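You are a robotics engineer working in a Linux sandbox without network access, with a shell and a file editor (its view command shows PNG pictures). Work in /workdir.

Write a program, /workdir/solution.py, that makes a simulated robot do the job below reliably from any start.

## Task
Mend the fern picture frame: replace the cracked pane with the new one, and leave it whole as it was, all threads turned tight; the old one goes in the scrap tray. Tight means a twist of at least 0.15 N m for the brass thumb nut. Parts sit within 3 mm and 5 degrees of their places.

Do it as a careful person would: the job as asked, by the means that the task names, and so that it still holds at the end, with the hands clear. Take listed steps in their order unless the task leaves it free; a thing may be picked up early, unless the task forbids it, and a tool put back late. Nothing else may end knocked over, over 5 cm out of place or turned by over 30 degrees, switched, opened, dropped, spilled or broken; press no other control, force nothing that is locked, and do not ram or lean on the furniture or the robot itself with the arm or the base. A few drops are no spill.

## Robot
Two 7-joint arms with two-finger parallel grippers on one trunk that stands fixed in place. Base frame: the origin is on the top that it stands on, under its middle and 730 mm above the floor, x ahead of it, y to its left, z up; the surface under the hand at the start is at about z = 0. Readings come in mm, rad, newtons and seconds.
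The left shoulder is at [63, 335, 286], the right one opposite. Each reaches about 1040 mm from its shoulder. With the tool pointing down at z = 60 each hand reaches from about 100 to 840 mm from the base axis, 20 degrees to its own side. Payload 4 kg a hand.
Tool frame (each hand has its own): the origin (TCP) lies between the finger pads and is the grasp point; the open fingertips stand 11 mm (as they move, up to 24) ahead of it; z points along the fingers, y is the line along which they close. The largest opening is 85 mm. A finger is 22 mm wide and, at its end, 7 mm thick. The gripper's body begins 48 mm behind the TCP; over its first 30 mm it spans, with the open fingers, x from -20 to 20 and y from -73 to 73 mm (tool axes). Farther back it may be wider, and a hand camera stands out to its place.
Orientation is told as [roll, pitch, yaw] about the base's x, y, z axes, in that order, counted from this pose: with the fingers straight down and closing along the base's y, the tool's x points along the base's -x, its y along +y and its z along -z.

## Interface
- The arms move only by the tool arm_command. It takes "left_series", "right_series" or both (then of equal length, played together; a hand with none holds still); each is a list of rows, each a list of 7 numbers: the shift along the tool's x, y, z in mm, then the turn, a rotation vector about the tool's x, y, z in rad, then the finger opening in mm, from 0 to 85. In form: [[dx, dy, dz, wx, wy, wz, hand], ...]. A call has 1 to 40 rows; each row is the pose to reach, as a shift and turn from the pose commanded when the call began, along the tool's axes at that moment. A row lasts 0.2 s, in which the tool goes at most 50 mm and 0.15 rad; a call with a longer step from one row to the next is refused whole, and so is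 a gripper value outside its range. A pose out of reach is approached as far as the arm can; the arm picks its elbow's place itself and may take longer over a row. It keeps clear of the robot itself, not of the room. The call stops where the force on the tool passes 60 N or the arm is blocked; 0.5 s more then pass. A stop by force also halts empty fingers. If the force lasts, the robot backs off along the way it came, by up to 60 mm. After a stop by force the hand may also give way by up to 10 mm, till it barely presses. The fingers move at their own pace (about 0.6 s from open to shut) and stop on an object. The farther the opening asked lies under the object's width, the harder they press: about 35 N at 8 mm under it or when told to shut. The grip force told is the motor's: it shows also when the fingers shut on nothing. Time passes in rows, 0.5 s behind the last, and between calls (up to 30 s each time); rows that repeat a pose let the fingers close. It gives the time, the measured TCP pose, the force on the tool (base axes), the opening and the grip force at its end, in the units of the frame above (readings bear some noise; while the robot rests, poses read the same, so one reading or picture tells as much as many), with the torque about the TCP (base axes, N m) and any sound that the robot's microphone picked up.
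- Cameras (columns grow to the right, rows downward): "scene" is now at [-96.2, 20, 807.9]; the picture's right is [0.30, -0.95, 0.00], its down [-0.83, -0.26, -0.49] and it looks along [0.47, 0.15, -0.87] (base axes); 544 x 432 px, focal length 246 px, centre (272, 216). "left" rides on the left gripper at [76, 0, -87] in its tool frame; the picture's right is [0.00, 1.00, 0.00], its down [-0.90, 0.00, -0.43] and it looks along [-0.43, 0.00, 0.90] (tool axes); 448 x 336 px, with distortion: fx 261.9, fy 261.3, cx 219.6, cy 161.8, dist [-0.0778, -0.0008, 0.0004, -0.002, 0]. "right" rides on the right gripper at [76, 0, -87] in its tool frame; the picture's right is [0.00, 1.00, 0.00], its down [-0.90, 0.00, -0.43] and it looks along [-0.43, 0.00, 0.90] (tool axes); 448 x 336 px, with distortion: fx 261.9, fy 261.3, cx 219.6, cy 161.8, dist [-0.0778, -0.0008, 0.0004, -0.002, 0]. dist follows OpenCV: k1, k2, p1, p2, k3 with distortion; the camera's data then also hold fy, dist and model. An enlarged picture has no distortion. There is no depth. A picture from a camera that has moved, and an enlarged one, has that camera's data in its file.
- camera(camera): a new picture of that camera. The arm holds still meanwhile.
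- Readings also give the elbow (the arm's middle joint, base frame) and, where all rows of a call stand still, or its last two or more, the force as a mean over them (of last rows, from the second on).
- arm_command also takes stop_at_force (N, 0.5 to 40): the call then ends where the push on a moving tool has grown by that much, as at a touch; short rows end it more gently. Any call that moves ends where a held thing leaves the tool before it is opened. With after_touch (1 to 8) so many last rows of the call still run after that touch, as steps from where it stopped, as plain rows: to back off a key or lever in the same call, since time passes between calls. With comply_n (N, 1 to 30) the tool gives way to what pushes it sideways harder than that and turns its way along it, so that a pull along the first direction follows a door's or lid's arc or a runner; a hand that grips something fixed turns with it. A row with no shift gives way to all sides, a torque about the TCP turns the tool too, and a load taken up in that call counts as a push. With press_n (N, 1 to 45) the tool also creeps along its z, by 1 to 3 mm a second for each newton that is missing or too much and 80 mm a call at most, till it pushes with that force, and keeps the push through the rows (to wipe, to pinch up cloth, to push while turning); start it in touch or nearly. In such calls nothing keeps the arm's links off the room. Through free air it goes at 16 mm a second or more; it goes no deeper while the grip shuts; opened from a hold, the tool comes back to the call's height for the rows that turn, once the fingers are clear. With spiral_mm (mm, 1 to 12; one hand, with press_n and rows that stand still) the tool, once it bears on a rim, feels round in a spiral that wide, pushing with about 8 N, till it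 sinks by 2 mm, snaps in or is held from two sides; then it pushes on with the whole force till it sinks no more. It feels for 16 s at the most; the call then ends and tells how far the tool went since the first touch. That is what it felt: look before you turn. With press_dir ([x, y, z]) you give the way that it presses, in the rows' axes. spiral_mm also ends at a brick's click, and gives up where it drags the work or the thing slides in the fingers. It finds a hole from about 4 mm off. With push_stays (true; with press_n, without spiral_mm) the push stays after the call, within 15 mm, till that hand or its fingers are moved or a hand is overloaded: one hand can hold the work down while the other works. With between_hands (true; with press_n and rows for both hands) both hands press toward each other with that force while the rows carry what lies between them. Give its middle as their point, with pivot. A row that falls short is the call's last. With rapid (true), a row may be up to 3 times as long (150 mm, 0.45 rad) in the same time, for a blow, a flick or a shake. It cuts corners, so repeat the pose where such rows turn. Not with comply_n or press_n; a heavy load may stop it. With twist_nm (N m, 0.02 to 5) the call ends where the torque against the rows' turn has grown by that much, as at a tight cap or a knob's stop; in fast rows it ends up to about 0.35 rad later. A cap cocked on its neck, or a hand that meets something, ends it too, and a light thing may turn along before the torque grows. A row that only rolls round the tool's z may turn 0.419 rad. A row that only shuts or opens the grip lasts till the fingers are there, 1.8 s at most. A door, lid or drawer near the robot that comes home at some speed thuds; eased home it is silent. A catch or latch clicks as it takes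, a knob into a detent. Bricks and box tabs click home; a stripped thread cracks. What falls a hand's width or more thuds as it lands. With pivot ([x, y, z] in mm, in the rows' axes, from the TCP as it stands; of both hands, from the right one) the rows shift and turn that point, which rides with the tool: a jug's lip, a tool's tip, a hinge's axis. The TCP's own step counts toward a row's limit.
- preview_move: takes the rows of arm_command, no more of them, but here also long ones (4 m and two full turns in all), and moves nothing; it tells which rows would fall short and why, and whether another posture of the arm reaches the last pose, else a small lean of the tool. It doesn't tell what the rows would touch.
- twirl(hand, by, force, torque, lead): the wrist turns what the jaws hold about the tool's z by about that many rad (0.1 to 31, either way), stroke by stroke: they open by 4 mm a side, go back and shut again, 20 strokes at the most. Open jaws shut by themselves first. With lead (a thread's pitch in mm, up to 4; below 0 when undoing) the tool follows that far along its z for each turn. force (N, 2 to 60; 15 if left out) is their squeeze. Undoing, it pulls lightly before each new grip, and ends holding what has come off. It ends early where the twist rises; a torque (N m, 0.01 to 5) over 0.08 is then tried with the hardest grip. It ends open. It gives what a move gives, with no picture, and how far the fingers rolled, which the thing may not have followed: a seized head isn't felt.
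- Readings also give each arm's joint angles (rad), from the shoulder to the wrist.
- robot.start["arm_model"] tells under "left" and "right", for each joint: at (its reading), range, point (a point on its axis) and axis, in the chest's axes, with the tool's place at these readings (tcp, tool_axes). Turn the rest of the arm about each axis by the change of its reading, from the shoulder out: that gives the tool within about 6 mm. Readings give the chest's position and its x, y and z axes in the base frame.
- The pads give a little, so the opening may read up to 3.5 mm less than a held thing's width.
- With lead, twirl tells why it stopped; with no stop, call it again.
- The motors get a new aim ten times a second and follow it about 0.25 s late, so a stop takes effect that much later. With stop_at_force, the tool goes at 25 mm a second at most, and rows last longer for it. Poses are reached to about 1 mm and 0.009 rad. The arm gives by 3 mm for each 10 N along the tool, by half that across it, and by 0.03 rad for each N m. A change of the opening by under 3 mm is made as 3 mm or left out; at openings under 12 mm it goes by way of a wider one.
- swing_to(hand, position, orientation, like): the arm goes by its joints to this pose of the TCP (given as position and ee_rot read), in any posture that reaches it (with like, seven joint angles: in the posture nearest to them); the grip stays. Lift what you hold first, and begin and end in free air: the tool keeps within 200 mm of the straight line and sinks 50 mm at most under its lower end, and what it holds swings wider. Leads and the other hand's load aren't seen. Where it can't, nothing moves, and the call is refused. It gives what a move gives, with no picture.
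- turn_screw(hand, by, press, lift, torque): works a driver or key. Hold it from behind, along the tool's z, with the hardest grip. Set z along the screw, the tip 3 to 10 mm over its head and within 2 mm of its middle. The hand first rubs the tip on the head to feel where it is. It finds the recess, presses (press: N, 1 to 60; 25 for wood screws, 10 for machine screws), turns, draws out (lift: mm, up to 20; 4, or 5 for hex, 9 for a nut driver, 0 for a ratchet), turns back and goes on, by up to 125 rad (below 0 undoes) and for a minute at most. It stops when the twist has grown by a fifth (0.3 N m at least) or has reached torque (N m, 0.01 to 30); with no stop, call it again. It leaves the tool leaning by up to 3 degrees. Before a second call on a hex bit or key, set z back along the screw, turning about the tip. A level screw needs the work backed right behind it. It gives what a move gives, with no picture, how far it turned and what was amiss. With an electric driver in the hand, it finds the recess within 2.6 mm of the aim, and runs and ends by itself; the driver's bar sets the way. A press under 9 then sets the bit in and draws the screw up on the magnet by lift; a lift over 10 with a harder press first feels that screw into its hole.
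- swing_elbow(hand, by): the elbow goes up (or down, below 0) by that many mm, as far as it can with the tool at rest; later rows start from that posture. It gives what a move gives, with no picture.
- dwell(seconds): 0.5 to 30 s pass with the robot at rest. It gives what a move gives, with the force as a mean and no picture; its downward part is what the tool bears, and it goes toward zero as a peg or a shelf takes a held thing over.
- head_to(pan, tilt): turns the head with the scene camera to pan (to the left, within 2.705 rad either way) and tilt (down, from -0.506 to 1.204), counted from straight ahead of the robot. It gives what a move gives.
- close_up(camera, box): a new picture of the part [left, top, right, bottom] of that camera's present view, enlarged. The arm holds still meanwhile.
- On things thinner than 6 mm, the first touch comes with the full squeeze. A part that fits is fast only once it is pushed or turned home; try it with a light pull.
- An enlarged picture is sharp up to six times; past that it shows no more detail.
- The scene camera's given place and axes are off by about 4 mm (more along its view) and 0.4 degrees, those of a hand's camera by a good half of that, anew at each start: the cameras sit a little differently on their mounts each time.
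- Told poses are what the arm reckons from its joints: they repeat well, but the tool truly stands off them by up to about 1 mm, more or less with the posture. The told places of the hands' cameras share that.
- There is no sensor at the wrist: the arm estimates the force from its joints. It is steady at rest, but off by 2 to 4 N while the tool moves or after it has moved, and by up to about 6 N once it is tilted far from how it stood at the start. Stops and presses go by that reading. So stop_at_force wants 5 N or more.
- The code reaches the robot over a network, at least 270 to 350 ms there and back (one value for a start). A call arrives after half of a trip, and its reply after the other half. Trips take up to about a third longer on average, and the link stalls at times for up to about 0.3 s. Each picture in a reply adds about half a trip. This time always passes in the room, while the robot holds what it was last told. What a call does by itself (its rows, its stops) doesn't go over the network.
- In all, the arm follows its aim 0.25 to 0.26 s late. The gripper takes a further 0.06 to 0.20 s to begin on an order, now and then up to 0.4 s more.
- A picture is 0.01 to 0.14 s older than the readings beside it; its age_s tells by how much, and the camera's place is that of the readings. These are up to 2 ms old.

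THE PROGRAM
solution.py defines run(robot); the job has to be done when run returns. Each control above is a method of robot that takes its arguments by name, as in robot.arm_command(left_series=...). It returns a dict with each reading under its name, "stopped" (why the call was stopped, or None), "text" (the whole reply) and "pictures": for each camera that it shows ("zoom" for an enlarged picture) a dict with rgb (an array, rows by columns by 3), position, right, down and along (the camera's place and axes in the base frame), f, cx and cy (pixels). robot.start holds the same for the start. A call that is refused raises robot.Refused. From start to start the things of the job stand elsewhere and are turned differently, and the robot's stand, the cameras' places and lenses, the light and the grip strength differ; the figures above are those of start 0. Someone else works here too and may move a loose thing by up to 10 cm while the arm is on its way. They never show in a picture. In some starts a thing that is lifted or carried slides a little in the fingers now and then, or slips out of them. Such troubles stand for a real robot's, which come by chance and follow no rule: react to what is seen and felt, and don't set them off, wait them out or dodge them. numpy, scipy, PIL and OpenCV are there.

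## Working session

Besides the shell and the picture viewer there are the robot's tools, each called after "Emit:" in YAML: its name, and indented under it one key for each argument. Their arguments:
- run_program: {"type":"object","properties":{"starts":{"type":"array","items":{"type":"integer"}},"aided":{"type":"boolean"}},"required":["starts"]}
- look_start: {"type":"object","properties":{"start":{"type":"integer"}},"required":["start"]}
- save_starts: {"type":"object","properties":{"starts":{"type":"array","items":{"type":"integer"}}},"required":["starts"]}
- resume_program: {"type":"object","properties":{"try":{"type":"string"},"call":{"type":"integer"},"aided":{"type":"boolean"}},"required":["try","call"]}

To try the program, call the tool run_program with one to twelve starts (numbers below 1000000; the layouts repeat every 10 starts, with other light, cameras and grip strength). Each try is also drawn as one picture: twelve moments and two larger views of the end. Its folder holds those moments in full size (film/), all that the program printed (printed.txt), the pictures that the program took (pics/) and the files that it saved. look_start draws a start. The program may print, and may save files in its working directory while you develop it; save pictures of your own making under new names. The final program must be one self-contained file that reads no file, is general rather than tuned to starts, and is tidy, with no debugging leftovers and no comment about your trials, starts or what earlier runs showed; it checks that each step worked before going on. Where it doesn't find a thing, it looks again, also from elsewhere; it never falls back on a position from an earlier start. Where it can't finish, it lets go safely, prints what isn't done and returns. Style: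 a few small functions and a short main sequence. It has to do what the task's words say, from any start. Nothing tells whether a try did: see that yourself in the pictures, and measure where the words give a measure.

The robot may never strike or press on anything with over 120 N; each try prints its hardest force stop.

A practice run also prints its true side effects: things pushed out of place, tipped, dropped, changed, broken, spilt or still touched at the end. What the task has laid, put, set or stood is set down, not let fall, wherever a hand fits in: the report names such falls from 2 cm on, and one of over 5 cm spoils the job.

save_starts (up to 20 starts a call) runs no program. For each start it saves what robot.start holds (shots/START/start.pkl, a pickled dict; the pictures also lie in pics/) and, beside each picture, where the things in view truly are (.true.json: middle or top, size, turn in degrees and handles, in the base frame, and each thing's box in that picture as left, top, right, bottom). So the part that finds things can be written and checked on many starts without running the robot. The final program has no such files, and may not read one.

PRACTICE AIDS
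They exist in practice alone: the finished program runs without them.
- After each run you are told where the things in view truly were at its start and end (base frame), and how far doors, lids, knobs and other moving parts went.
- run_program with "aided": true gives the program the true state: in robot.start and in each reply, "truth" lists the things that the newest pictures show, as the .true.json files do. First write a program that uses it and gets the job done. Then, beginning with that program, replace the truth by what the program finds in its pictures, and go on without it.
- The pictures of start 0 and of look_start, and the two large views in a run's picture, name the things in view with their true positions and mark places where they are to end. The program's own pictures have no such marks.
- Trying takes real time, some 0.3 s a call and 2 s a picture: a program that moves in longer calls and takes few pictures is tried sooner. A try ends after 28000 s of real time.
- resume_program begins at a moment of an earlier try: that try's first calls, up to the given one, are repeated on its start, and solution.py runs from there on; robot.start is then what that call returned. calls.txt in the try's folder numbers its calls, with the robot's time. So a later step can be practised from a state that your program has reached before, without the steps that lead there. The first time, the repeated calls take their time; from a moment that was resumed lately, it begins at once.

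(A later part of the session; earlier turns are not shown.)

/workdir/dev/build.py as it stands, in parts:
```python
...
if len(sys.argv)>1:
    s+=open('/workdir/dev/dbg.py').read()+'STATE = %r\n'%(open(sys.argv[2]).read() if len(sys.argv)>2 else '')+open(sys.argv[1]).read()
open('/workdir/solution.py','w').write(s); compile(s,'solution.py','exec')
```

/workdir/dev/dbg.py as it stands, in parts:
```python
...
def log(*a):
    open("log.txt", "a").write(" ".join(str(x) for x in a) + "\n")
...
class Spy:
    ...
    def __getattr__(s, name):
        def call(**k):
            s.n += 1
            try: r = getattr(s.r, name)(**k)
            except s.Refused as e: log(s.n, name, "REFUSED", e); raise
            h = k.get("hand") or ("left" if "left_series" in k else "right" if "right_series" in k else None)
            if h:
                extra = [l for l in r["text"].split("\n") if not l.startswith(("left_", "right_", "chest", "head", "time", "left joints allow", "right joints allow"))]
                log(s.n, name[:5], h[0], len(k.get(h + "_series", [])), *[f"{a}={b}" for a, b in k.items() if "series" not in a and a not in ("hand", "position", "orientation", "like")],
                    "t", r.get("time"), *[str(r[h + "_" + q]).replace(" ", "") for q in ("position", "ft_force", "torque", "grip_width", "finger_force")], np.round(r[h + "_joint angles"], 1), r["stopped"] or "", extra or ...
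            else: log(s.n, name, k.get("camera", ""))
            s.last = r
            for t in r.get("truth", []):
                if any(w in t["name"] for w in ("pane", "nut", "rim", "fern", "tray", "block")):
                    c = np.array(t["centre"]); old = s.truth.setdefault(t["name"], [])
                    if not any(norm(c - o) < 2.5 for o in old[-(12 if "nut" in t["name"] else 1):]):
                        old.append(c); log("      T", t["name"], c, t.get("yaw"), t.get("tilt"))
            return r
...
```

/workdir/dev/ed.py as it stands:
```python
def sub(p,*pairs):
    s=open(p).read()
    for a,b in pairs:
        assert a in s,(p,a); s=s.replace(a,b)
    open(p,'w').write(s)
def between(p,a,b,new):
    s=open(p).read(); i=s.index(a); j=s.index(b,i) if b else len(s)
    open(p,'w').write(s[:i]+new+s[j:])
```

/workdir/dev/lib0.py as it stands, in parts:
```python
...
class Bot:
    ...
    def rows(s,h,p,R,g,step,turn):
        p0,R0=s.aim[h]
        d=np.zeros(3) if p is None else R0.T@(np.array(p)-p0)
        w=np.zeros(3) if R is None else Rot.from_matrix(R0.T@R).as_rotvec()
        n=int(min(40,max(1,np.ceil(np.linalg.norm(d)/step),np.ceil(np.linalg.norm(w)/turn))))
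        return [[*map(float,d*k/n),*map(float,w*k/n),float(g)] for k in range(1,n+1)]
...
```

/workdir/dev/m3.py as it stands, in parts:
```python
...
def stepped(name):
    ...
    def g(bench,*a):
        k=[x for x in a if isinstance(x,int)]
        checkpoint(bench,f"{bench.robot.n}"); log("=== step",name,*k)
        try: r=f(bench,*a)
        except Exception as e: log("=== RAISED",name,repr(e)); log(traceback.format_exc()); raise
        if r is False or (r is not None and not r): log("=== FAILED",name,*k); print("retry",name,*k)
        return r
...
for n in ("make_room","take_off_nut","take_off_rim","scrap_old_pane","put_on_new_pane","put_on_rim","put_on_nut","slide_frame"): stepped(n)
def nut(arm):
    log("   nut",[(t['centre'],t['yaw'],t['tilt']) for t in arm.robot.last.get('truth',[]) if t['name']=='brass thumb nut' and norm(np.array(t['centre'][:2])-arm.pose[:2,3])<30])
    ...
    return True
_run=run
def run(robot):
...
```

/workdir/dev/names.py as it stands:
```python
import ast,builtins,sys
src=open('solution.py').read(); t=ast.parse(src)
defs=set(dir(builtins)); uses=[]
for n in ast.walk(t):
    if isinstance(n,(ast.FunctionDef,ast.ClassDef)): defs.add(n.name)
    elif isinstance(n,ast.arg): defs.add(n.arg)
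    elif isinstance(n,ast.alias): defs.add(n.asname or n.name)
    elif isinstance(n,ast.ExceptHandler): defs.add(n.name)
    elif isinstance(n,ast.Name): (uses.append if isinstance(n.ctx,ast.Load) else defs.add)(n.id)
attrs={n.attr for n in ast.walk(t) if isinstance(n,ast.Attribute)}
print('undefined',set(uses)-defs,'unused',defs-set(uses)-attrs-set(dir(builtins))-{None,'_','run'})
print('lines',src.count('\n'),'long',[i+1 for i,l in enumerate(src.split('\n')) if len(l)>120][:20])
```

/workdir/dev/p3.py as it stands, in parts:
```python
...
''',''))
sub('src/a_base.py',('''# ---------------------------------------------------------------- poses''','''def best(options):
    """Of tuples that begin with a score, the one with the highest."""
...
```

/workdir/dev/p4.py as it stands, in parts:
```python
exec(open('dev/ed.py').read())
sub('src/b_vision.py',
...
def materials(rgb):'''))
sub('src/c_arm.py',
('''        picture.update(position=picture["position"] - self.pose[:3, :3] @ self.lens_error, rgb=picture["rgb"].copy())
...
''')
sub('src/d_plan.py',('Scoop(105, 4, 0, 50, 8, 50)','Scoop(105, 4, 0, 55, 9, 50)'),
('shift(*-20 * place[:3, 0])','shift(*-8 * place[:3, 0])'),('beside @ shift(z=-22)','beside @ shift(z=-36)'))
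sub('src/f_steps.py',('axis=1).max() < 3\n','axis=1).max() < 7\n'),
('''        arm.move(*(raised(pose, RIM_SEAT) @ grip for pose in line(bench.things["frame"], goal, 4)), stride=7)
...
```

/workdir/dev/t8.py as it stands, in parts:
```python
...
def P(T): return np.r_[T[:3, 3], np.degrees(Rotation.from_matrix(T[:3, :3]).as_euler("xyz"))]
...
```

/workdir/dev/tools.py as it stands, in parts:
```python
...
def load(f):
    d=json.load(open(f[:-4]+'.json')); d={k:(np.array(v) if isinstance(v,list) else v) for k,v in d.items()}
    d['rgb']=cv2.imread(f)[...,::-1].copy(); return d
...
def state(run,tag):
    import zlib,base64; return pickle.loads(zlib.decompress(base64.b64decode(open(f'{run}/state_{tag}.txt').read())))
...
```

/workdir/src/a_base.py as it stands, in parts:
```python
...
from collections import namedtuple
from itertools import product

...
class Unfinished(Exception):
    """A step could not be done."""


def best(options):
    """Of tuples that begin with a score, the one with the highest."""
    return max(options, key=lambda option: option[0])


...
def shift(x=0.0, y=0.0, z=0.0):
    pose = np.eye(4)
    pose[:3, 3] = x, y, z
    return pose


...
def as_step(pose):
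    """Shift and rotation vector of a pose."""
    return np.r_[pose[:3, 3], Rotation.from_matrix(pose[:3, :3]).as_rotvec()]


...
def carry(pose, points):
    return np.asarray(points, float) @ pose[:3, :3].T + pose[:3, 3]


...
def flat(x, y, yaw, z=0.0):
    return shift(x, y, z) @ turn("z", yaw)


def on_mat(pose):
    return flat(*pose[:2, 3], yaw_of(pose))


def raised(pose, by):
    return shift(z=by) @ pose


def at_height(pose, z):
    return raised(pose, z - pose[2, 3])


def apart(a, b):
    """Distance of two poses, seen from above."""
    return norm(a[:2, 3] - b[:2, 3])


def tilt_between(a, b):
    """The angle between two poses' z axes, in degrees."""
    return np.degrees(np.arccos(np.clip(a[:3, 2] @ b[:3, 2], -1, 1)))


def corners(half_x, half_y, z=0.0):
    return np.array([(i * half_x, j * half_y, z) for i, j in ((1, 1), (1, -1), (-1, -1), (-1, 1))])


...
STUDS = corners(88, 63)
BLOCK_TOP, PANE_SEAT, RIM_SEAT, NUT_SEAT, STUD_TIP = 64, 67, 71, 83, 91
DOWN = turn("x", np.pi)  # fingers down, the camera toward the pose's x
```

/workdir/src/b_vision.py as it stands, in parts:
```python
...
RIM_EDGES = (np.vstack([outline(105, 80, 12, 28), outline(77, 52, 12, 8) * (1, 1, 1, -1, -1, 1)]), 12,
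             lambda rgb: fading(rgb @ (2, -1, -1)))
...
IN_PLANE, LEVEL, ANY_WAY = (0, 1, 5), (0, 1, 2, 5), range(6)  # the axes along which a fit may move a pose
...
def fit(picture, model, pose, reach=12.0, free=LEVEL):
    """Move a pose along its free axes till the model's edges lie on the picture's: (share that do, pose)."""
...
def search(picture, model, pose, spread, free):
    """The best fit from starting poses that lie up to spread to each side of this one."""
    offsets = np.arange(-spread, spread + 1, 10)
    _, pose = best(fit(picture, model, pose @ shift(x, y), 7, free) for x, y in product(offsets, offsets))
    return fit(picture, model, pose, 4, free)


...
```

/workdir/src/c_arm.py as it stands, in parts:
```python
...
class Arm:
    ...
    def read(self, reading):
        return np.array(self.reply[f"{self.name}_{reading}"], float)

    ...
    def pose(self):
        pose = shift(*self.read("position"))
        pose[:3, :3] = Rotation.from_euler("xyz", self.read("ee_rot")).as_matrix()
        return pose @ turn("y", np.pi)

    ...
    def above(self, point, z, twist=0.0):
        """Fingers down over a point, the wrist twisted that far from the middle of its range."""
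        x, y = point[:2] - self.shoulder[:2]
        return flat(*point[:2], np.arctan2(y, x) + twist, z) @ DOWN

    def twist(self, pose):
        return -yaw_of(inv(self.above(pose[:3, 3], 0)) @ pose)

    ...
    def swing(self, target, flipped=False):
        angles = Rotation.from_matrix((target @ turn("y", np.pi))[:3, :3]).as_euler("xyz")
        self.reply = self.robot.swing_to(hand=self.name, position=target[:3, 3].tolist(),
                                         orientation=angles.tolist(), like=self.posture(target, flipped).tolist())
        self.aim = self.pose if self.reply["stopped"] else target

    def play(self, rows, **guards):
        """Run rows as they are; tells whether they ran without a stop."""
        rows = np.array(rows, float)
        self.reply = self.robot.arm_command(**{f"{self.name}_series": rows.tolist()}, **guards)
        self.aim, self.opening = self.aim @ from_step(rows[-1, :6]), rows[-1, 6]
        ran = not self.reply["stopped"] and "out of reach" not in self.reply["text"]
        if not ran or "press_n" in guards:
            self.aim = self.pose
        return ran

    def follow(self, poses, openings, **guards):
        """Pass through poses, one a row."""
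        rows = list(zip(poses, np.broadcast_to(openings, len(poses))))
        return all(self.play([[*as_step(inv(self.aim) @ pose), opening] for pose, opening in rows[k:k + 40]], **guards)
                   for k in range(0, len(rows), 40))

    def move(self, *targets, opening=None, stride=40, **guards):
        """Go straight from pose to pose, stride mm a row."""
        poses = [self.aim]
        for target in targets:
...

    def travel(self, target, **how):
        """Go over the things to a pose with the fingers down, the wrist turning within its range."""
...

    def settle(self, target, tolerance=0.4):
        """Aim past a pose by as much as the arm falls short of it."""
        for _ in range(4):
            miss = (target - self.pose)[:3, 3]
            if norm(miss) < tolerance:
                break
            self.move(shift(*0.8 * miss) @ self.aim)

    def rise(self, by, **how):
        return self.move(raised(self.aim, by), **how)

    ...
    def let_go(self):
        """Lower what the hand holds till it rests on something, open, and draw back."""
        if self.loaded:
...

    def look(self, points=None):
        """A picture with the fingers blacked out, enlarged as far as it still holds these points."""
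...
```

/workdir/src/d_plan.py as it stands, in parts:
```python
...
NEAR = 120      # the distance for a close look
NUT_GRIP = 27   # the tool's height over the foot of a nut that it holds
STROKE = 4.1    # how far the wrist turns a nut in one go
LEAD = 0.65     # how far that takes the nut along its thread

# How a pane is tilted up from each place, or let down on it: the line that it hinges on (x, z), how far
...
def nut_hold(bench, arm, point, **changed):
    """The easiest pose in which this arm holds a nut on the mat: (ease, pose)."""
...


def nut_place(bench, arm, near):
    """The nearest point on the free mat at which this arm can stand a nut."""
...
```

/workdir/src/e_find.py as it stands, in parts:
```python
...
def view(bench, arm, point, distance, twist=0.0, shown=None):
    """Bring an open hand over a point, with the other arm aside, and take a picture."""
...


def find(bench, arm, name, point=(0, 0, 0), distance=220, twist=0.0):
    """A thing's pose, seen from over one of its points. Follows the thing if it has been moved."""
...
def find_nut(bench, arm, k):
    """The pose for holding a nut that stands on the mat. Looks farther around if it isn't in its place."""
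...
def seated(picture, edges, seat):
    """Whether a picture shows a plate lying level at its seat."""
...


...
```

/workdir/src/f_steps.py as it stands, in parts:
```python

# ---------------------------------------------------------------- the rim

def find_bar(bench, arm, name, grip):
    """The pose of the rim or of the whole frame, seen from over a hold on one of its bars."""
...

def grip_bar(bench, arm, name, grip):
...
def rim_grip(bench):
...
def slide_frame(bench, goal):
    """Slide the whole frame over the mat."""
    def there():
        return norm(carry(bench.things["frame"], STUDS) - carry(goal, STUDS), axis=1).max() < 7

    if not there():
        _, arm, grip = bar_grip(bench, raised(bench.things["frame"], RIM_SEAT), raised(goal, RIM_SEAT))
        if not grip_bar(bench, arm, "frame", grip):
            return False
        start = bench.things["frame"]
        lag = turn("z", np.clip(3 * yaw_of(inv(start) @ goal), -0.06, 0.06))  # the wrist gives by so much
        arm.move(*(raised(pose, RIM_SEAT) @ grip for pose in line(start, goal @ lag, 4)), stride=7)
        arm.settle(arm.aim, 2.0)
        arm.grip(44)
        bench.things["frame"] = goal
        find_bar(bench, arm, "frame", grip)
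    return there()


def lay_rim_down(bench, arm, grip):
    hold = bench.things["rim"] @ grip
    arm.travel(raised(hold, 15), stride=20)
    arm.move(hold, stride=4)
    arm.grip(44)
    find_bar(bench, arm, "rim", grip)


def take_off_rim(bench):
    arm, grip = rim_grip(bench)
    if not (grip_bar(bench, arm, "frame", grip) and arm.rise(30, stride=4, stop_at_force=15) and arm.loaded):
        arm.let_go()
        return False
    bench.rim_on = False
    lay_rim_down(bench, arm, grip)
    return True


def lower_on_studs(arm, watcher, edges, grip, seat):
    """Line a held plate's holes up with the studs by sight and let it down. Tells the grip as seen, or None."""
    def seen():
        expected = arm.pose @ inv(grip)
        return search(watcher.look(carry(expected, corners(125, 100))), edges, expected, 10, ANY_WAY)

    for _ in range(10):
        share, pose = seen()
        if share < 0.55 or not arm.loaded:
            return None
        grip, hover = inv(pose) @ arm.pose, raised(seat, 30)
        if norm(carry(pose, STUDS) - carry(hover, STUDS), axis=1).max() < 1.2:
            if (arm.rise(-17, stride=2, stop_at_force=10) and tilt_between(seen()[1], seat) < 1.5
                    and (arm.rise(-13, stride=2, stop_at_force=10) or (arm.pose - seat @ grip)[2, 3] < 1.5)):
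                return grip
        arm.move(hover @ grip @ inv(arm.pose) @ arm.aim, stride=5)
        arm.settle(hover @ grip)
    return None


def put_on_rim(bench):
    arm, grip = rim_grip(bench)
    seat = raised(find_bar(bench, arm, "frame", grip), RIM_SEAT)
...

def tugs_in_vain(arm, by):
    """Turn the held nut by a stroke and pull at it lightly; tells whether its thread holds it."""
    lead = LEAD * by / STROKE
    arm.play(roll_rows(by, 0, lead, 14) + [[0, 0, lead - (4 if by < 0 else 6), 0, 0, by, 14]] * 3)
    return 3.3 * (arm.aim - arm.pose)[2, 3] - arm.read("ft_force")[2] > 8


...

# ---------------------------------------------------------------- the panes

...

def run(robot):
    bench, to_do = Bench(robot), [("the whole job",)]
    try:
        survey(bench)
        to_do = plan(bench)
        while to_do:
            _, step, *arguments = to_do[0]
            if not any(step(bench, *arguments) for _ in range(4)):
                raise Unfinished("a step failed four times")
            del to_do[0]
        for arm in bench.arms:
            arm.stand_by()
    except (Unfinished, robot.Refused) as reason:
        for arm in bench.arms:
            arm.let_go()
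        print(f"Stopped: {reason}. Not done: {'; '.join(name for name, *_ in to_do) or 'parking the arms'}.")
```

Emit:
resume_program:
  try: "013_start23"
  call: 361
  aided: true

```text
start 23: the program ran to its end; ended at 1611 s after 147 calls; force stops 0; side effects: none; picture: runs/014_start23/film.png
truly, at the start (base frame, mm): fern picture middle [331.0, 185.0, 46.0], turned -66.0 degrees; new pane middle [221.0, 462.0, 66.0], turned -87.0 degrees; oak rim middle [331.0, 185.0, 77.0], turned -66.0 degrees; brass thumb nut middle [237.0, 239.0, 90.0], turned -66.0 degrees; brass thumb nut middle [310.0, 79.0, 90.0], turned -66.0 degrees; brass thumb nut middle [352.0, 291.0, 90.0], turned -66.0 degrees; brass thumb nut middle [424.0, 131.0, 90.0], turned -66.0 degrees; cracked pane middle [331.0, 185.0, 69.0], turned -66.0 degrees; scrap top [308.0, -119.0, 4.0], turned -78.0 degrees; glazing leaflet middle [599.0, -54.0, 133.0], turned -88.0 degrees; scrap tray middle [308.0, -119.0, 15.0], turned -78.0 degrees; easel leaflet middle [637.0, 431.0, 133.0], turned -90.0 degrees; felted block middle [221.0, 462.0, 32.0], turned -87.0 degrees; red team shirt middle [316.0, -389.0, 35.0], its own corners (two of the hem, then the upper outer ends) [[236.0, -383.0, 2.0], [315.0, -363.0, 1.0], [334.0, -487.0, 1.0], [256.0, -316.0, 3.0]], the middle of its top edge [408.0, -441.0, 2.0], 18% lying open
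truly, at the end (base frame, mm): fern picture middle [307.0, 166.0, 46.0], turned -65.0 degrees; new pane middle [307.0, 166.0, 69.0], turned -65.0 degrees; oak rim middle [307.0, 166.0, 77.0], turned -65.0 degrees; brass thumb nut middle [212.0, 219.0, 90.0], turned 111.0 degrees; brass thumb nut middle [287.0, 60.0, 95.0], turned 8.0 degrees; brass thumb nut middle [326.0, 273.0, 90.0], turned 107.0 degrees; brass thumb nut middle [401.0, 113.0, 95.0], turned 1.0 degrees; cracked pane middle [314.0, -140.0, 6.0], turned 102.0 degrees; scrap top [307.0, -119.0, 4.0], turned -78.0 degrees; scrap tray middle [307.0, -119.0, 15.0], turned -78.0 degrees; glazing leaflet middle [599.0, -54.0, 133.0], turned -88.0 degrees; shipping label middle [183.0, 761.0, 75.0], turned -90.0 degrees; felted block middle [221.0, 462.0, 32.0], turned -87.0 degrees
```

```bash
cd /workdir; grep ERR runs/014_start23/log.txt; sed -n '/ERR step4/,$p' runs/014_start23/log.txt | grep "twirl\|  nut\|spiral\|^stopped\|^felt\|Error\|Unfin" | sed -E 's/; the commanded pose[^[]*//; s/ +/ /g' | cut -c1-330
```

```text
ERR fast [-0.14 -0.35  0.09 -0.58 -0.08 -0.13] [0.35 0.28 0.43 2.56 2.36 1.96] [0.83 0.74 0.9  5.   5.   3.02]
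ERR again [ 0.01 -0.38 -0.07 -1.    0.17 -0.8 ] [0.28 0.2  0.27 1.96 2.19 2.21] [0.48 0.76 0.5  4.   5.   3.76]
ERR again4 [ 0.01 -0.38 -0.07 -0.92  0.17 -0.8 ] [0.28 0.19 0.29 1.89 2.19 2.21] [0.48 0.76 0.5  4.   5.   3.76]
ERR slow [-0.01 -0.16  0.11 -0.42  0.17 -0.63] [0.31 0.22 0.31 2.25 2.19 2.39] [0.62 0.48 0.7  4.   5.   3.76]
ERR step4 [ 0.02 -0.04  0.17 -0.25 -0.   -0.47] [0.36 0.16 0.31 2.2  2.27 2.25] [0.75 0.3  0.7  4.   5.   3.76]
 nut [([208.0, 224.0, 98.0], 121.0, 1)]
459 arm_c r 3 press_n=8 spiral_mm=3 t 1109.5 [209.0,218.5,114.2] [0.1,3.2,8.5] [0.2,-0.01,-0.17] 22.4 37.0 [ 1. 0.9 -0.6 1.3 0.5 1.1 1.7] ['the right tool went since the first touch: [3.0, -5.5, -1.6]']
 nut [([211.0, 219.0, 96.0], 120.0, 0)]
460 twirl r 0 by=31 force=15 torque=0.2 lead=1.0 t 1174.2 [210.2,218.8,110.3] [0.1,-0.1,-0.1] [0.04,0.0,-0.08] 34.0 0.2 [ 1.6 0.8 0.5 1.3 -0.4 1.1 -2.9] ['fingers rolled: 17.802', 'strokes: 6']
 nut [([211.0, 219.0, 94.0], -178.0, 0)]
461 twirl r 0 by=31 force=15 torque=0.2 lead=1.0 t 1244.6 [210.2,219.2,107.9] [-0.5,0.3,-0.4] [-0.07,-0.19,-0.14] 32.8 0.0 [ 1.6 0.8 0.5 1.3 -0.4 1.1 -2.9] ['fingers rolled: 15.708', 'strokes: 6']
 nut [([211.0, 219.0, 91.0], 2.0, 0)]
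462 twirl r 0 by=31 force=15 torque=0.2 lead=1.0 t 1289.3 [210.1,218.9,107.5] [0.9,-0.8,-0.4] [0.12,0.06,-0.07] 32.8 0.0 [ 1.2 0.8 -0.1 1.3 0.1 1. -0.7] the twist at the wrist rose to the torque asked for ['fingers rolled: 4.381', 'strokes: 5', 'stopped: the twist at the wrist rose to the torque asked for']
 nut [([211.0, 219.0, 90.0], 111.0, 0)]
 nut [([327.0, 273.0, 99.0], 114.0, 1)]
475 arm_c r 3 press_n=8 spiral_mm=3 t 1319.5 [324.2,272.9,114.8] [0.5,-0.5,0.3] [0.1,0.05,-0.21] 22.4 37.2 [ 1. 1.1 -0.5 0.8 0.4 1.4 1.9] stopped in row 3 (right hand): it sank and bears again, or is held from two sides['the right tool went since the first touch: [-1.4, 0.1, -2.5]', 'stopped in row 3 (right hand): it sank and be
 nut [([326.0, 273.0, 96.0], 115.0, 0)]
476 twirl r 0 by=31 force=30 torque=0.2 lead=1.0 t 1384.2 [325.5,272.7,111.8] [0.0,0.3,-1.2] [-0.01,0.04,-0.07] 34.0 0.0 [ 1.3 1. 0.4 0.8 -0.4 1.3 -2.8] ['fingers rolled: 17.628', 'strokes: 6']
 nut [([326.0, 273.0, 94.0], -176.0, 0)]
477 twirl r 0 by=31 force=30 torque=0.2 lead=1.0 t 1456.5 [324.8,272.6,108.5] [-0.1,-0.3,0.1] [0.12,-0.11,-0.16] 32.8 0.1 [ 1.3 1. 0.4 0.9 -0.4 1.3 -2.8] ['fingers rolled: 15.708', 'strokes: 6']
 nut [([326.0, 273.0, 91.0], 4.0, 0)]
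478 twirl r 0 by=31 force=30 torque=0.2 lead=1.0 t 1495.4 [325.0,273.0,108.1] [-0.5,-0.3,-0.2] [0.15,-0.04,-0.27] 33.2 0.0 [ 1.1 1. -0.1 0.9 0.1 1.3 -0.5] the twist at the wrist rose to the torque asked for ['fingers rolled: 4.52', 'strokes: 4', 'stopped: the twist at the wrist rose to the torque asked for']
 nut [([326.0, 273.0, 90.0], 107.0, 0)]
 nut [([402.0, 112.0, 100.0], 101.0, 0)]
491 arm_c r 3 press_n=8 spiral_mm=3 t 1524.9 [398.7,114.0,114.4] [-1.1,-2.0,0.8] [0.13,-0.1,-0.07] 22.4 36.9 [ 0.6 0.9 -0.6 1.3 0.5 1.1 1.7] stopped in row 3 (right hand): it sank and bears again, or is held from two sides['the right tool went since the first touch: [-1.3, 1.6, -2.1]', 'stopped in row 3 (right hand): it sank and
 nut [([401.0, 114.0, 96.0], 101.0, 0)]
492 twirl r 0 by=8 force=15 torque=0.2 lead=1.0 t 1549.2 [400.3,114.2,112.6] [-0.1,-0.4,-1.9] [0.08,-0.06,-0.14] 33.2 0.1 [ 1.2 0.8 0.6 1.4 -0.4 1.1 -2.5] ['fingers rolled: 7.994', 'strokes: 3']
 nut [([401.0, 113.0, 95.0], 2.0, 0)]
 nut [([286.0, 62.0, 99.0], 107.0, 0)]
506 arm_c r 3 press_n=8 spiral_mm=3 t 1584.9 [286.1,60.0,118.0] [-1.0,-1.7,0.0] [0.24,-0.1,-0.11] 22.4 37.4 [ 0.6 0.7 -0.7 1.8 0.5 0.9 1.6] stopped in row 3 (right hand): it sank and bears again, or is held from two sides['the right tool went since the first touch: [0.7, -2.2, -2.2]', 'stopped in row 3 (right hand): it sank and 
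 nut [([287.0, 60.0, 96.0], 107.0, 0)]
507 twirl r 0 by=8 force=30 torque=0.2 lead=1.0 t 1609.2 [286.2,60.3,116.4] [0.1,-0.4,-0.1] [0.16,0.01,-0.22] 34.0 0.0 [ 1.4 0.6 0.5 1.8 -0.4 0.9 -2.5] ['fingers rolled: 7.994', 'strokes: 3']
 nut [([287.0, 60.0, 95.0], 8.0, 0)]
```

```bash
cd /workdir && cat > dev/t12.py <<'E'
__name__='x'
exec(open('dev/t8.py').read())
for s in (21,22,23,24,25,26,29):
    r=f'runs/013_start{s}'; L=open(r+'/log.txt').read().split('=== step put_on_rim')[1].split('\n')
    st=state(r,re.findall(r'checkpoint (\d+)',open(r+'/log.txt').read().split('=== step put_on_rim')[0])[-1])
    done=0
    for i,l in enumerate(L):
        if l.startswith('   > search') and done<2:
            done+=1
            n=[x for x in L[:i] if 'close_up' in x][-1].split(); a=st['arms'][n[2]=='right']
            p=pickle.load(open(f'{r}/p{n[0]}.pkl','rb'))
            cam=lambda p:np.vstack([np.column_stack([p['right'],p['down'],p['along'],p['position']]),[0,0,0,1]])
            M=inv(a['lens_pose'])@cam(a['lens']); M[:3,3]-=a['lens_error']; pose=cam(p)@inv(M)
            v=np.array(l.split('[')[1][:-1].split(),float); seen=flat(v[0],v[1],np.radians(v[5]),v[2])
            G=[flat(x,y,yaw+(np.pi/2 if x else 0),26)@DOWN for x,y in ((0,66),(0,-66),(91,0),(-91,0)) for yaw in (0,np.pi)]
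            g=min(G,key=lambda g:norm(as_step(inv(seen@g)@pose)*(1,1,1,50,50,50))); E=pose@inv(g)
            print(s,n[2][0],g[:2,3],*[f'{sh:.2f} {np.round(P(inv(E)@T),1)}' for sh,T in (fit(p,RIM_EDGES,E,7,f) for f in (IN_PLANE,LEVEL,ANY_WAY))])
E
python dev/t12.py | sed -E 's/ +/ /g'; for s in 21 22 23 24 25 26 29; do sed -n '/step put_on_new_pane/,/step put_on_rim/p' runs/013_start$s/log.txt | grep "> search\|still" | sed -E 's/ +/ /g; s/> search //' | tr '\n' ' ' | cut -c1-420; echo; done
```

```text
21 r [-91. 0.] 0.82 [ 0.3 -0.4 0. -0. 0. 0. ] 0.82 [ 0.3 -0.4 -0.3 -0. 0. 0. ] 0.83 [ 0.3 -0.4 0. -0. -0.3 0. ]
21 r [-91. 0.] 0.83 [ 0.3 -0.4 0. -0. 0. 0.1] 0.83 [ 0.3 -0.3 -0.3 0. 0. 0.1] 0.83 [ 0.4 -0.3 0.5 0.4 -0.4 0. ]
22 r [-91. 0.] 0.88 [ 0.3 0.7 0. 0. 0. -0. ] 0.90 [ 0.3 0.6 -1. -0. 0. -0.1] 0.90 [ 0.3 0.7 -0.9 0.2 -0.3 -0.1]
22 r [-91. 0.] 0.90 [0.4 0.9 0. 0. 0. 0. ] 0.90 [ 0.3 0.7 -0.9 0. 0. -0.1] 0.90 [ 0.3 0.7 -0.7 0.1 -0.4 -0. ]
23 l [-91. 0.] 0.86 [-0.1 0.6 0. 0. 0. -0. ] 0.86 [-0.2 0.7 -0.6 0. 0. -0. ] 0.86 [-0.2 0.6 -1. -0.4 -0. -0. ]
23 l [-91. 0.] 0.85 [-0.2 0.6 0. 0. 0. -0. ] 0.85 [-0.2 0.7 -0.6 0. 0. 0. ] 0.86 [-0.4 0.4 -2.5 -1.5 0.6 0.1]
24 r [-91. 0.] 0.83 [-0.1 1.2 0. 0. 0. 0.2] 0.85 [-0.1 1.3 -0.6 0. 0. 0.3] 0.86 [-0.2 1.5 0.1 1. 0.1 0.3]
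24 r [-91. 0.] 0.86 [-0.1 1.1 -0. -0. 0. 0.3] 0.86 [-0.2 1.2 -0.4 -0. 0. 0.3] 0.87 [-0.2 1.3 0.2 0.6 -0.2 0.3]
25 r [-91. 0.] 0.90 [0.6 0. 0. 0. 0. 0. ] 0.91 [ 0.5 0.1 -0.3 0. 0. 0.1] 0.90 [ 0.4 0.3 -0.6 0.4 0.3 0.1]
25 r [-91. 0.] 0.93 [ 0.5 0.1 0. -0. 0. 0.2] 0.93 [ 0.5 0.1 -0.1 -0. 0. 0.2] 0.93 [ 0.5 0.1 -0.1 0.1 0. 0.2]
26 r [91. 0.] 0.82 [0.2 0.3 0. 0. 0. 0. ] 0.82 [0.2 0.3 0. 0. 0. 0. ] 0.82 [ 0.2 0.4 -0. 0.2 0.1 0. ]
26 r [91. 0.] 0.82 [0.2 0.3 0. 0. 0. 0. ] 0.83 [ 0.2 0.3 -0.1 0. 0. 0. ] 0.82 [ 0.2 0.4 -0.6 0.6 -0. 0. ]
29 r [91. 0.] 0.79 [ 0.6 1.4 0. 0. 0. -0.2] 0.81 [ 0.6 1.3 -0.3 0. 0. -0.2] 0.81 [ 0.7 1.8 -2.6 2.3 -0.4 -0.2]
29 r [91. 0.] 0.80 [ 0.6 1.4 0. -0. 0. -0.3] 0.81 [ 0.6 1.3 -0.4 0. 0. -0.2] 0.80 [ 0.6 1.7 -2.2 1.9 -0.2 -0.2]
 > still_there True  0.97 [305.51 236.54 115.27 0.02 7.04 92.28]  0.97 [304.4 233.22 107.02 -0.12 6.48 92.68]  0.94 [304.34 232.92 90. 0.09 6.73 92.69]  0.99 [304.71 232.38 67.04 0.23 0.17 92.21] 

 > still_there True  0.93 [297.6 254.53 114.97 0.39 6.8 89.93]  0.86 [295.34 251.62 105.87 -0.73 6.99 89.39]  0.91 [296.38 251.95 107.89 0.89 6.13 89.49]  0.91 [295.33 251.48 107.05 -0.05 6.62 89.82]  0.94 [295.84 250.99 90.15 -0.06 6.6 89.82]  0.99 [296.7 251.27 66.77 -0.11 -0.13 89.78] 

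 > still_there True  0.96 [297.25 170.85 114.97 0.13 7. 115.14]  0.96 [301.66 171.43 107.7 -0.67 6.43 114.3 ]  0.96 [301.54 170.71 106.36 0.23 6.66 114.38]  0.95 [301.76 171.07 89.4 -0.03 6.69 114.4 ]  0.97 [300.46 170.01 66.7 -0.03 -0.07 114.42] 

 > still_there True  0.97 [289.18 216.67 115.57 -0.29 7.29 88.26]  0.97 [291.54 213.34 106.86 -0.24 6.3 87.01]  0.98 [292.14 212.64 89.77 0.39 6.32 87.09]  0.96 [290.58 212.39 66.52 -0.02 0.1 87.82] 

 > still_there True  0.96 [296.89 191.77 115.41 0.46 7.16 91.73]  0.96 [297.5 190.29 106.61 -0.39 6.48 91.18]  0.96 [295.23 190.85 106.59 -0.34 6.37 91.7 ]  0.96 [296.16 190.71 106.22 0.77 6.72 91.4 ]  0.94 [296.42 189.6 106.64 -0.11 6.45 91.32]  0.96 [296.75 189.59 89.67 -0.11 6.24 91.32]  0.96 [296.65 190.05 66.82 -0.14 0.06 91.67] 

 > still_there True  0.94 [224.2 37.32 115.71 -0.09 7.12 92.22]  0.94 [223.41 34.43 106.55 0.17 6.55 91.72]  0.93 [223.26 34.67 89.16 -0.4 6.53 91.65]  0.99 [222.92 34.99 66.65 0.05 -0.14 91.67] 

 > still_there True  0.97 [217.61 -25.41 115.27 -0.06 6.89 84.82]  0.93 [213.31 -25.5 107.5 -0.24 6.23 85.84]  0.94 [212.97 -24.96 106.52 0.24 6.46 85.84]  0.91 [213.31 -25.67 89.54 -0.37 6.49 85.77]  0.97 [213.03 -26.72 66.36 0.25 0.05 85.42] 
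```

```bash
cd /workdir && cat > dev/p5.py <<'E'
exec(open('dev/ed.py').read())
sub('src/a_base.py',('''    """A step could not be done."""
''','''    """A step could not be done."""


class Dropped(Unfinished):
    """A thing has slipped out of the fingers."""
'''),('from itertools','from contextlib import contextmanager, suppress\nfrom itertools'))
sub('src/c_arm.py',('''        rows = np.array(rows, float)
''','''        rows = np.array(rows, float)
        holding = self.loaded and rows[:, 6].max() <= self.opening
'''),('''            self.aim = self.pose
        return ran
''','''            self.aim = self.pose
        if holding and not self.loaded:
            raise Dropped(f"a part slipped out of the {self.name} hand")
        return ran
'''))
between('src/c_arm.py','    def settle(','    def rise(','''    def catch_up(self):
        """Aim farther by as much as a load keeps the arm short of its aim."""
        target = self.aim
        for _ in range(3):
            if apart(target, self.pose) > 2:
                self.move(shift(*0.8 * (target - self.pose)[:2, 3]) @ self.aim)

    def twirl(self, by, torque):
        """Turn a nut on along its thread; tells whether the twist has reached that torque."""
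        self.reply = self.robot.twirl(hand=self.name, by=by, force=25, torque=torque, lead=PITCH)
        self.aim, self.opening = self.pose, self.read("grip_width")
        return "torque asked" in str(self.reply["stopped"])

''')
sub('src/a_base.py',('DOWN = turn','PITCH = 1.0\nDOWN = turn'))
sub('src/d_plan.py',('LEAD = 0.65     # how far that takes the nut along its thread\n',''))
sub('src/f_steps.py',('arm.settle(arm.aim, 2.0)','arm.catch_up()'),
('''# ---------------------------------------------------------------- the rim
''','''# ---------------------------------------------------------------- handling

@contextmanager
def carrying(bench, arm, name, grip):
    """If the thing slips out meanwhile, skip the rest and note where to look for it."""
    try:
        yield
    except Dropped:
        bench.things[name] = on_mat(arm.pose @ inv(grip))


def lower_on_studs(arm, watcher, edges, grip, seat):
    """Line a held plate's holes up with the studs by sight and let it down. Tells the grip as seen, or None."""
    def seen():
        expected = arm.pose @ inv(grip)
        picture = watcher.look(carry(expected, corners(125, 100)))
        options = [search(picture, edges, expected, 10, ANY_WAY)]
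        if watcher is arm:  # the hand's own camera shows a small tilt too poorly to go by
            share, pose = search(picture, edges, expected, 0, IN_PLANE)
            options.append((share + 0.08, pose))
        return best(options)

    hover = raised(seat, 30)
    for tolerance in np.linspace(0.8, 2, 12):
        share, pose = seen()
        if share < 0.55:
            break
        held, lined_up = inv(pose) @ arm.pose, hover @ inv(pose) @ arm.aim
        if (norm((carry(pose, STUDS) - carry(hover, STUDS)) * (1, 1, 0.3), axis=1).max() < tolerance
                and arm.rise(-17, stride=2, stop_at_force=10) and tilt_between(seen()[1], seat) < 1.5
                and (arm.rise(-13, stride=2, stop_at_force=10) or (arm.pose - seat @ held)[2, 3] < 1.5)):
            return held
        arm.move(lined_up, stride=3)
    return None


# ---------------------------------------------------------------- the rim
'''))
between('src/f_steps.py','def lay_rim_down(','# ---------------------------------------------------------------- the panes','''def lay_rim_down(bench, arm, grip):
    hold = bench.things["rim"] @ grip
    arm.travel(raised(hold, 15), stride=20)
    arm.move(hold, stride=4)
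    arm.grip(44)


def take_off_rim(bench):
    arm, grip = rim_grip(bench)
    if not grip_bar(bench, arm, "frame", grip):
        return False
    if not arm.rise(30, stride=4, stop_at_force=15):
        arm.let_go()
        return False
    bench.rim_on = False
    with carrying(bench, arm, "rim", grip):
        lay_rim_down(bench, arm, grip)
    find_bar(bench, arm, "rim", grip)
    return True


def put_on_rim(bench):
    arm, grip = rim_grip(bench)
    seat = raised(find_bar(bench, arm, "frame", grip), RIM_SEAT)
    if not grip_bar(bench, arm, "rim", grip):
        return False
    with carrying(bench, arm, "rim", grip):
        arm.travel(raised(seat, 35) @ grip, stride=20)
        if lower_on_studs(arm, arm, RIM_EDGES, grip, seat) is None:
            lay_rim_down(bench, arm, grip)
    arm.grip(44)
    bench.rim_on = seated(view(bench, arm, seat[:3, 3], NEAR, arm.twist(seat @ grip)), RIM_EDGES, seat)
    if bench.rim_on:
        del bench.things["rim"]
    return bench.rim_on


# ---------------------------------------------------------------- the nuts

def roll_rows(by, z_start, z_end, opening):
    return [[0, 0, z, 0, 0, roll, opening] for z, roll in np.linspace((z_start, 0), (z_end, by), 11)]


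def over_stud(bench, arm, k, z, twist):
    """The hand's pose over a stud, from a close look at the frame."""
    return arm.above(carry(find(bench, arm, "frame", STUDS[k], NEAR, twist), STUDS[k]), z, twist)


def thread_holds(arm, by, pull):
    """Turn the held nut and then pull at it by some mm; tells whether it stays on its stud."""
    lead = PITCH * by / (2 * np.pi)
    arm.play(roll_rows(by, 0, lead, 14) + [[0, 0, lead - pull, 0, 0, by, 14]] * 3)
    return 3.3 * (arm.aim - arm.pose)[2, 3] - arm.read("ft_force")[2] > 8


def unscrew(bench, arm, k):
    """Turn a nut off its stud stroke by stroke; tells whether the hand has it."""
    hold = over_stud(bench, arm, k, NUT_SEAT + NUT_GRIP, -STROKE / 2)
    arm.move(raised(hold, 25), opening=36)
    if arm.move(hold, stride=5, stop_at_force=12):
        for _ in range(20):
            if not thread_holds(arm, -STROKE, 4):
                return arm.rise(20, stride=4, stop_at_force=8) and arm.loaded
            arm.play([[0, 0, 4, 0, 0, 0, 14]] + roll_rows(STROKE, 4, 4, 32))
    return False


def start_thread(bench, arm, k):
    """Set the held nut on its stud, feeling for the tip if need be, and turn it till the thread holds it."""
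    for feel in (False, True):
        arm.move(over_stud(bench, arm, k, STUD_TIP + NUT_GRIP + 8, STROKE / 2))
        if not arm.rise(-11, stride=1.5, stop_at_force=9) or feel:
            arm.follow([arm.aim] * 3, 14, press_n=8, spiral_mm=3)
        if thread_holds(arm, STROKE, 6):
            arm.rise(-5)
            arm.grip(34)
            arm.move(at_height(arm.pose, STUD_TIP + NUT_GRIP - 1))
            return True
    return False


def tighten(arm):
    """Turn a started nut down till it is tight. Fingers that slip first are asked for less, though enough."""
    tight = any(arm.twirl(by, torque) for by, torque in ((15, 0.25), (15, 0.25), (8, 0.25), (4, 0.2), (4, 0.17)))
    return tight and arm.pose[2, 3] < NUT_SEAT + NUT_GRIP + 3


def pick_up_nut(bench, arm, k):
    hold = find_nut(bench, arm, k)
    arm.move(raised(hold, 20), opening=36)
    return arm.move(hold, stride=5, stop_at_force=12) and abs(arm.grip(14) - 22.5) < 2


def stand_nut(bench, arm, k):
    """Stand the held nut on the free mat; tells whether it is seen there."""
    bench.things.pop(f"nut {k}", None)
    place = nut_place(bench, arm, arm.aim[:3, 3] * (1, 1, 0))
    hold = nut_hold(bench, arm, place)[1]
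    arm.travel(raised(hold, 12), stride=30)
    arm.move(hold, stride=4)
    arm.grip(36)
    bench.things[f"nut {k}"] = shift(*place)
    return apart(find_nut(bench, arm, k), hold) < 10


def take_off_nut(bench, arm, k):
    get_hold = pick_up_nut if f"nut {k}" in bench.things else unscrew
    with carrying(bench, arm, f"nut {k}", DOWN):
        if get_hold(bench, arm, k):
            return stand_nut(bench, arm, k)
        arm.let_go()
    return False


def put_on_nut(bench, arm, k):
    with carrying(bench, arm, f"nut {k}", DOWN):
        if not pick_up_nut(bench, arm, k):
            arm.let_go()
        elif not start_thread(bench, arm, k):
            stand_nut(bench, arm, k)
        elif not tighten(arm):
            raise Unfinished("a nut does not get tight on its seat")
        else:
            del bench.things[f"nut {k}"]
            return True
    return False


''')
sub('src/f_steps.py',('''            if not any(step(bench, *arguments) for _ in range(4)):
                raise Unfinished("a step failed four times")
''','''            insist(bench, step, arguments)
'''),('''def run(robot):''','''def insist(bench, step, arguments):
    for _ in range(5):
        with suppress(Dropped):
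            if step(bench, *arguments):
                return
    raise Unfinished("a step failed five times")


def run(robot):'''),
('''        for arm in bench.arms:
            arm.let_go()
''','''        for arm in bench.arms:
            with suppress(Unfinished, robot.Refused):
                arm.let_go()
'''))
between('dev/m3.py','def nut(arm)','_run=run','')
sub('dev/m3.py',('tugs_in_vain','start_thread'),('log("=== RAISED",name,repr(e));','log("=== RAISED",name,repr(e)); print("raised",name,repr(e));'))
sub('dev/dbg.py',('''            s.last = r
''','''            s.last = r
            if "left the tool" in str(r.get("stopped")): print("SLIP at call", s.n)
'''))
E
python dev/p5.py && python dev/build.py dev/m3.py && python dev/names.py
```

```text
undefined set() unused {'scene', 'time', '__getattr__', 'blue', 'warnings', '__init__', 'restore'}
lines 1173 long [1109, 1110, 1111, 1129, 1138, 1158, 1165, 1169]
```

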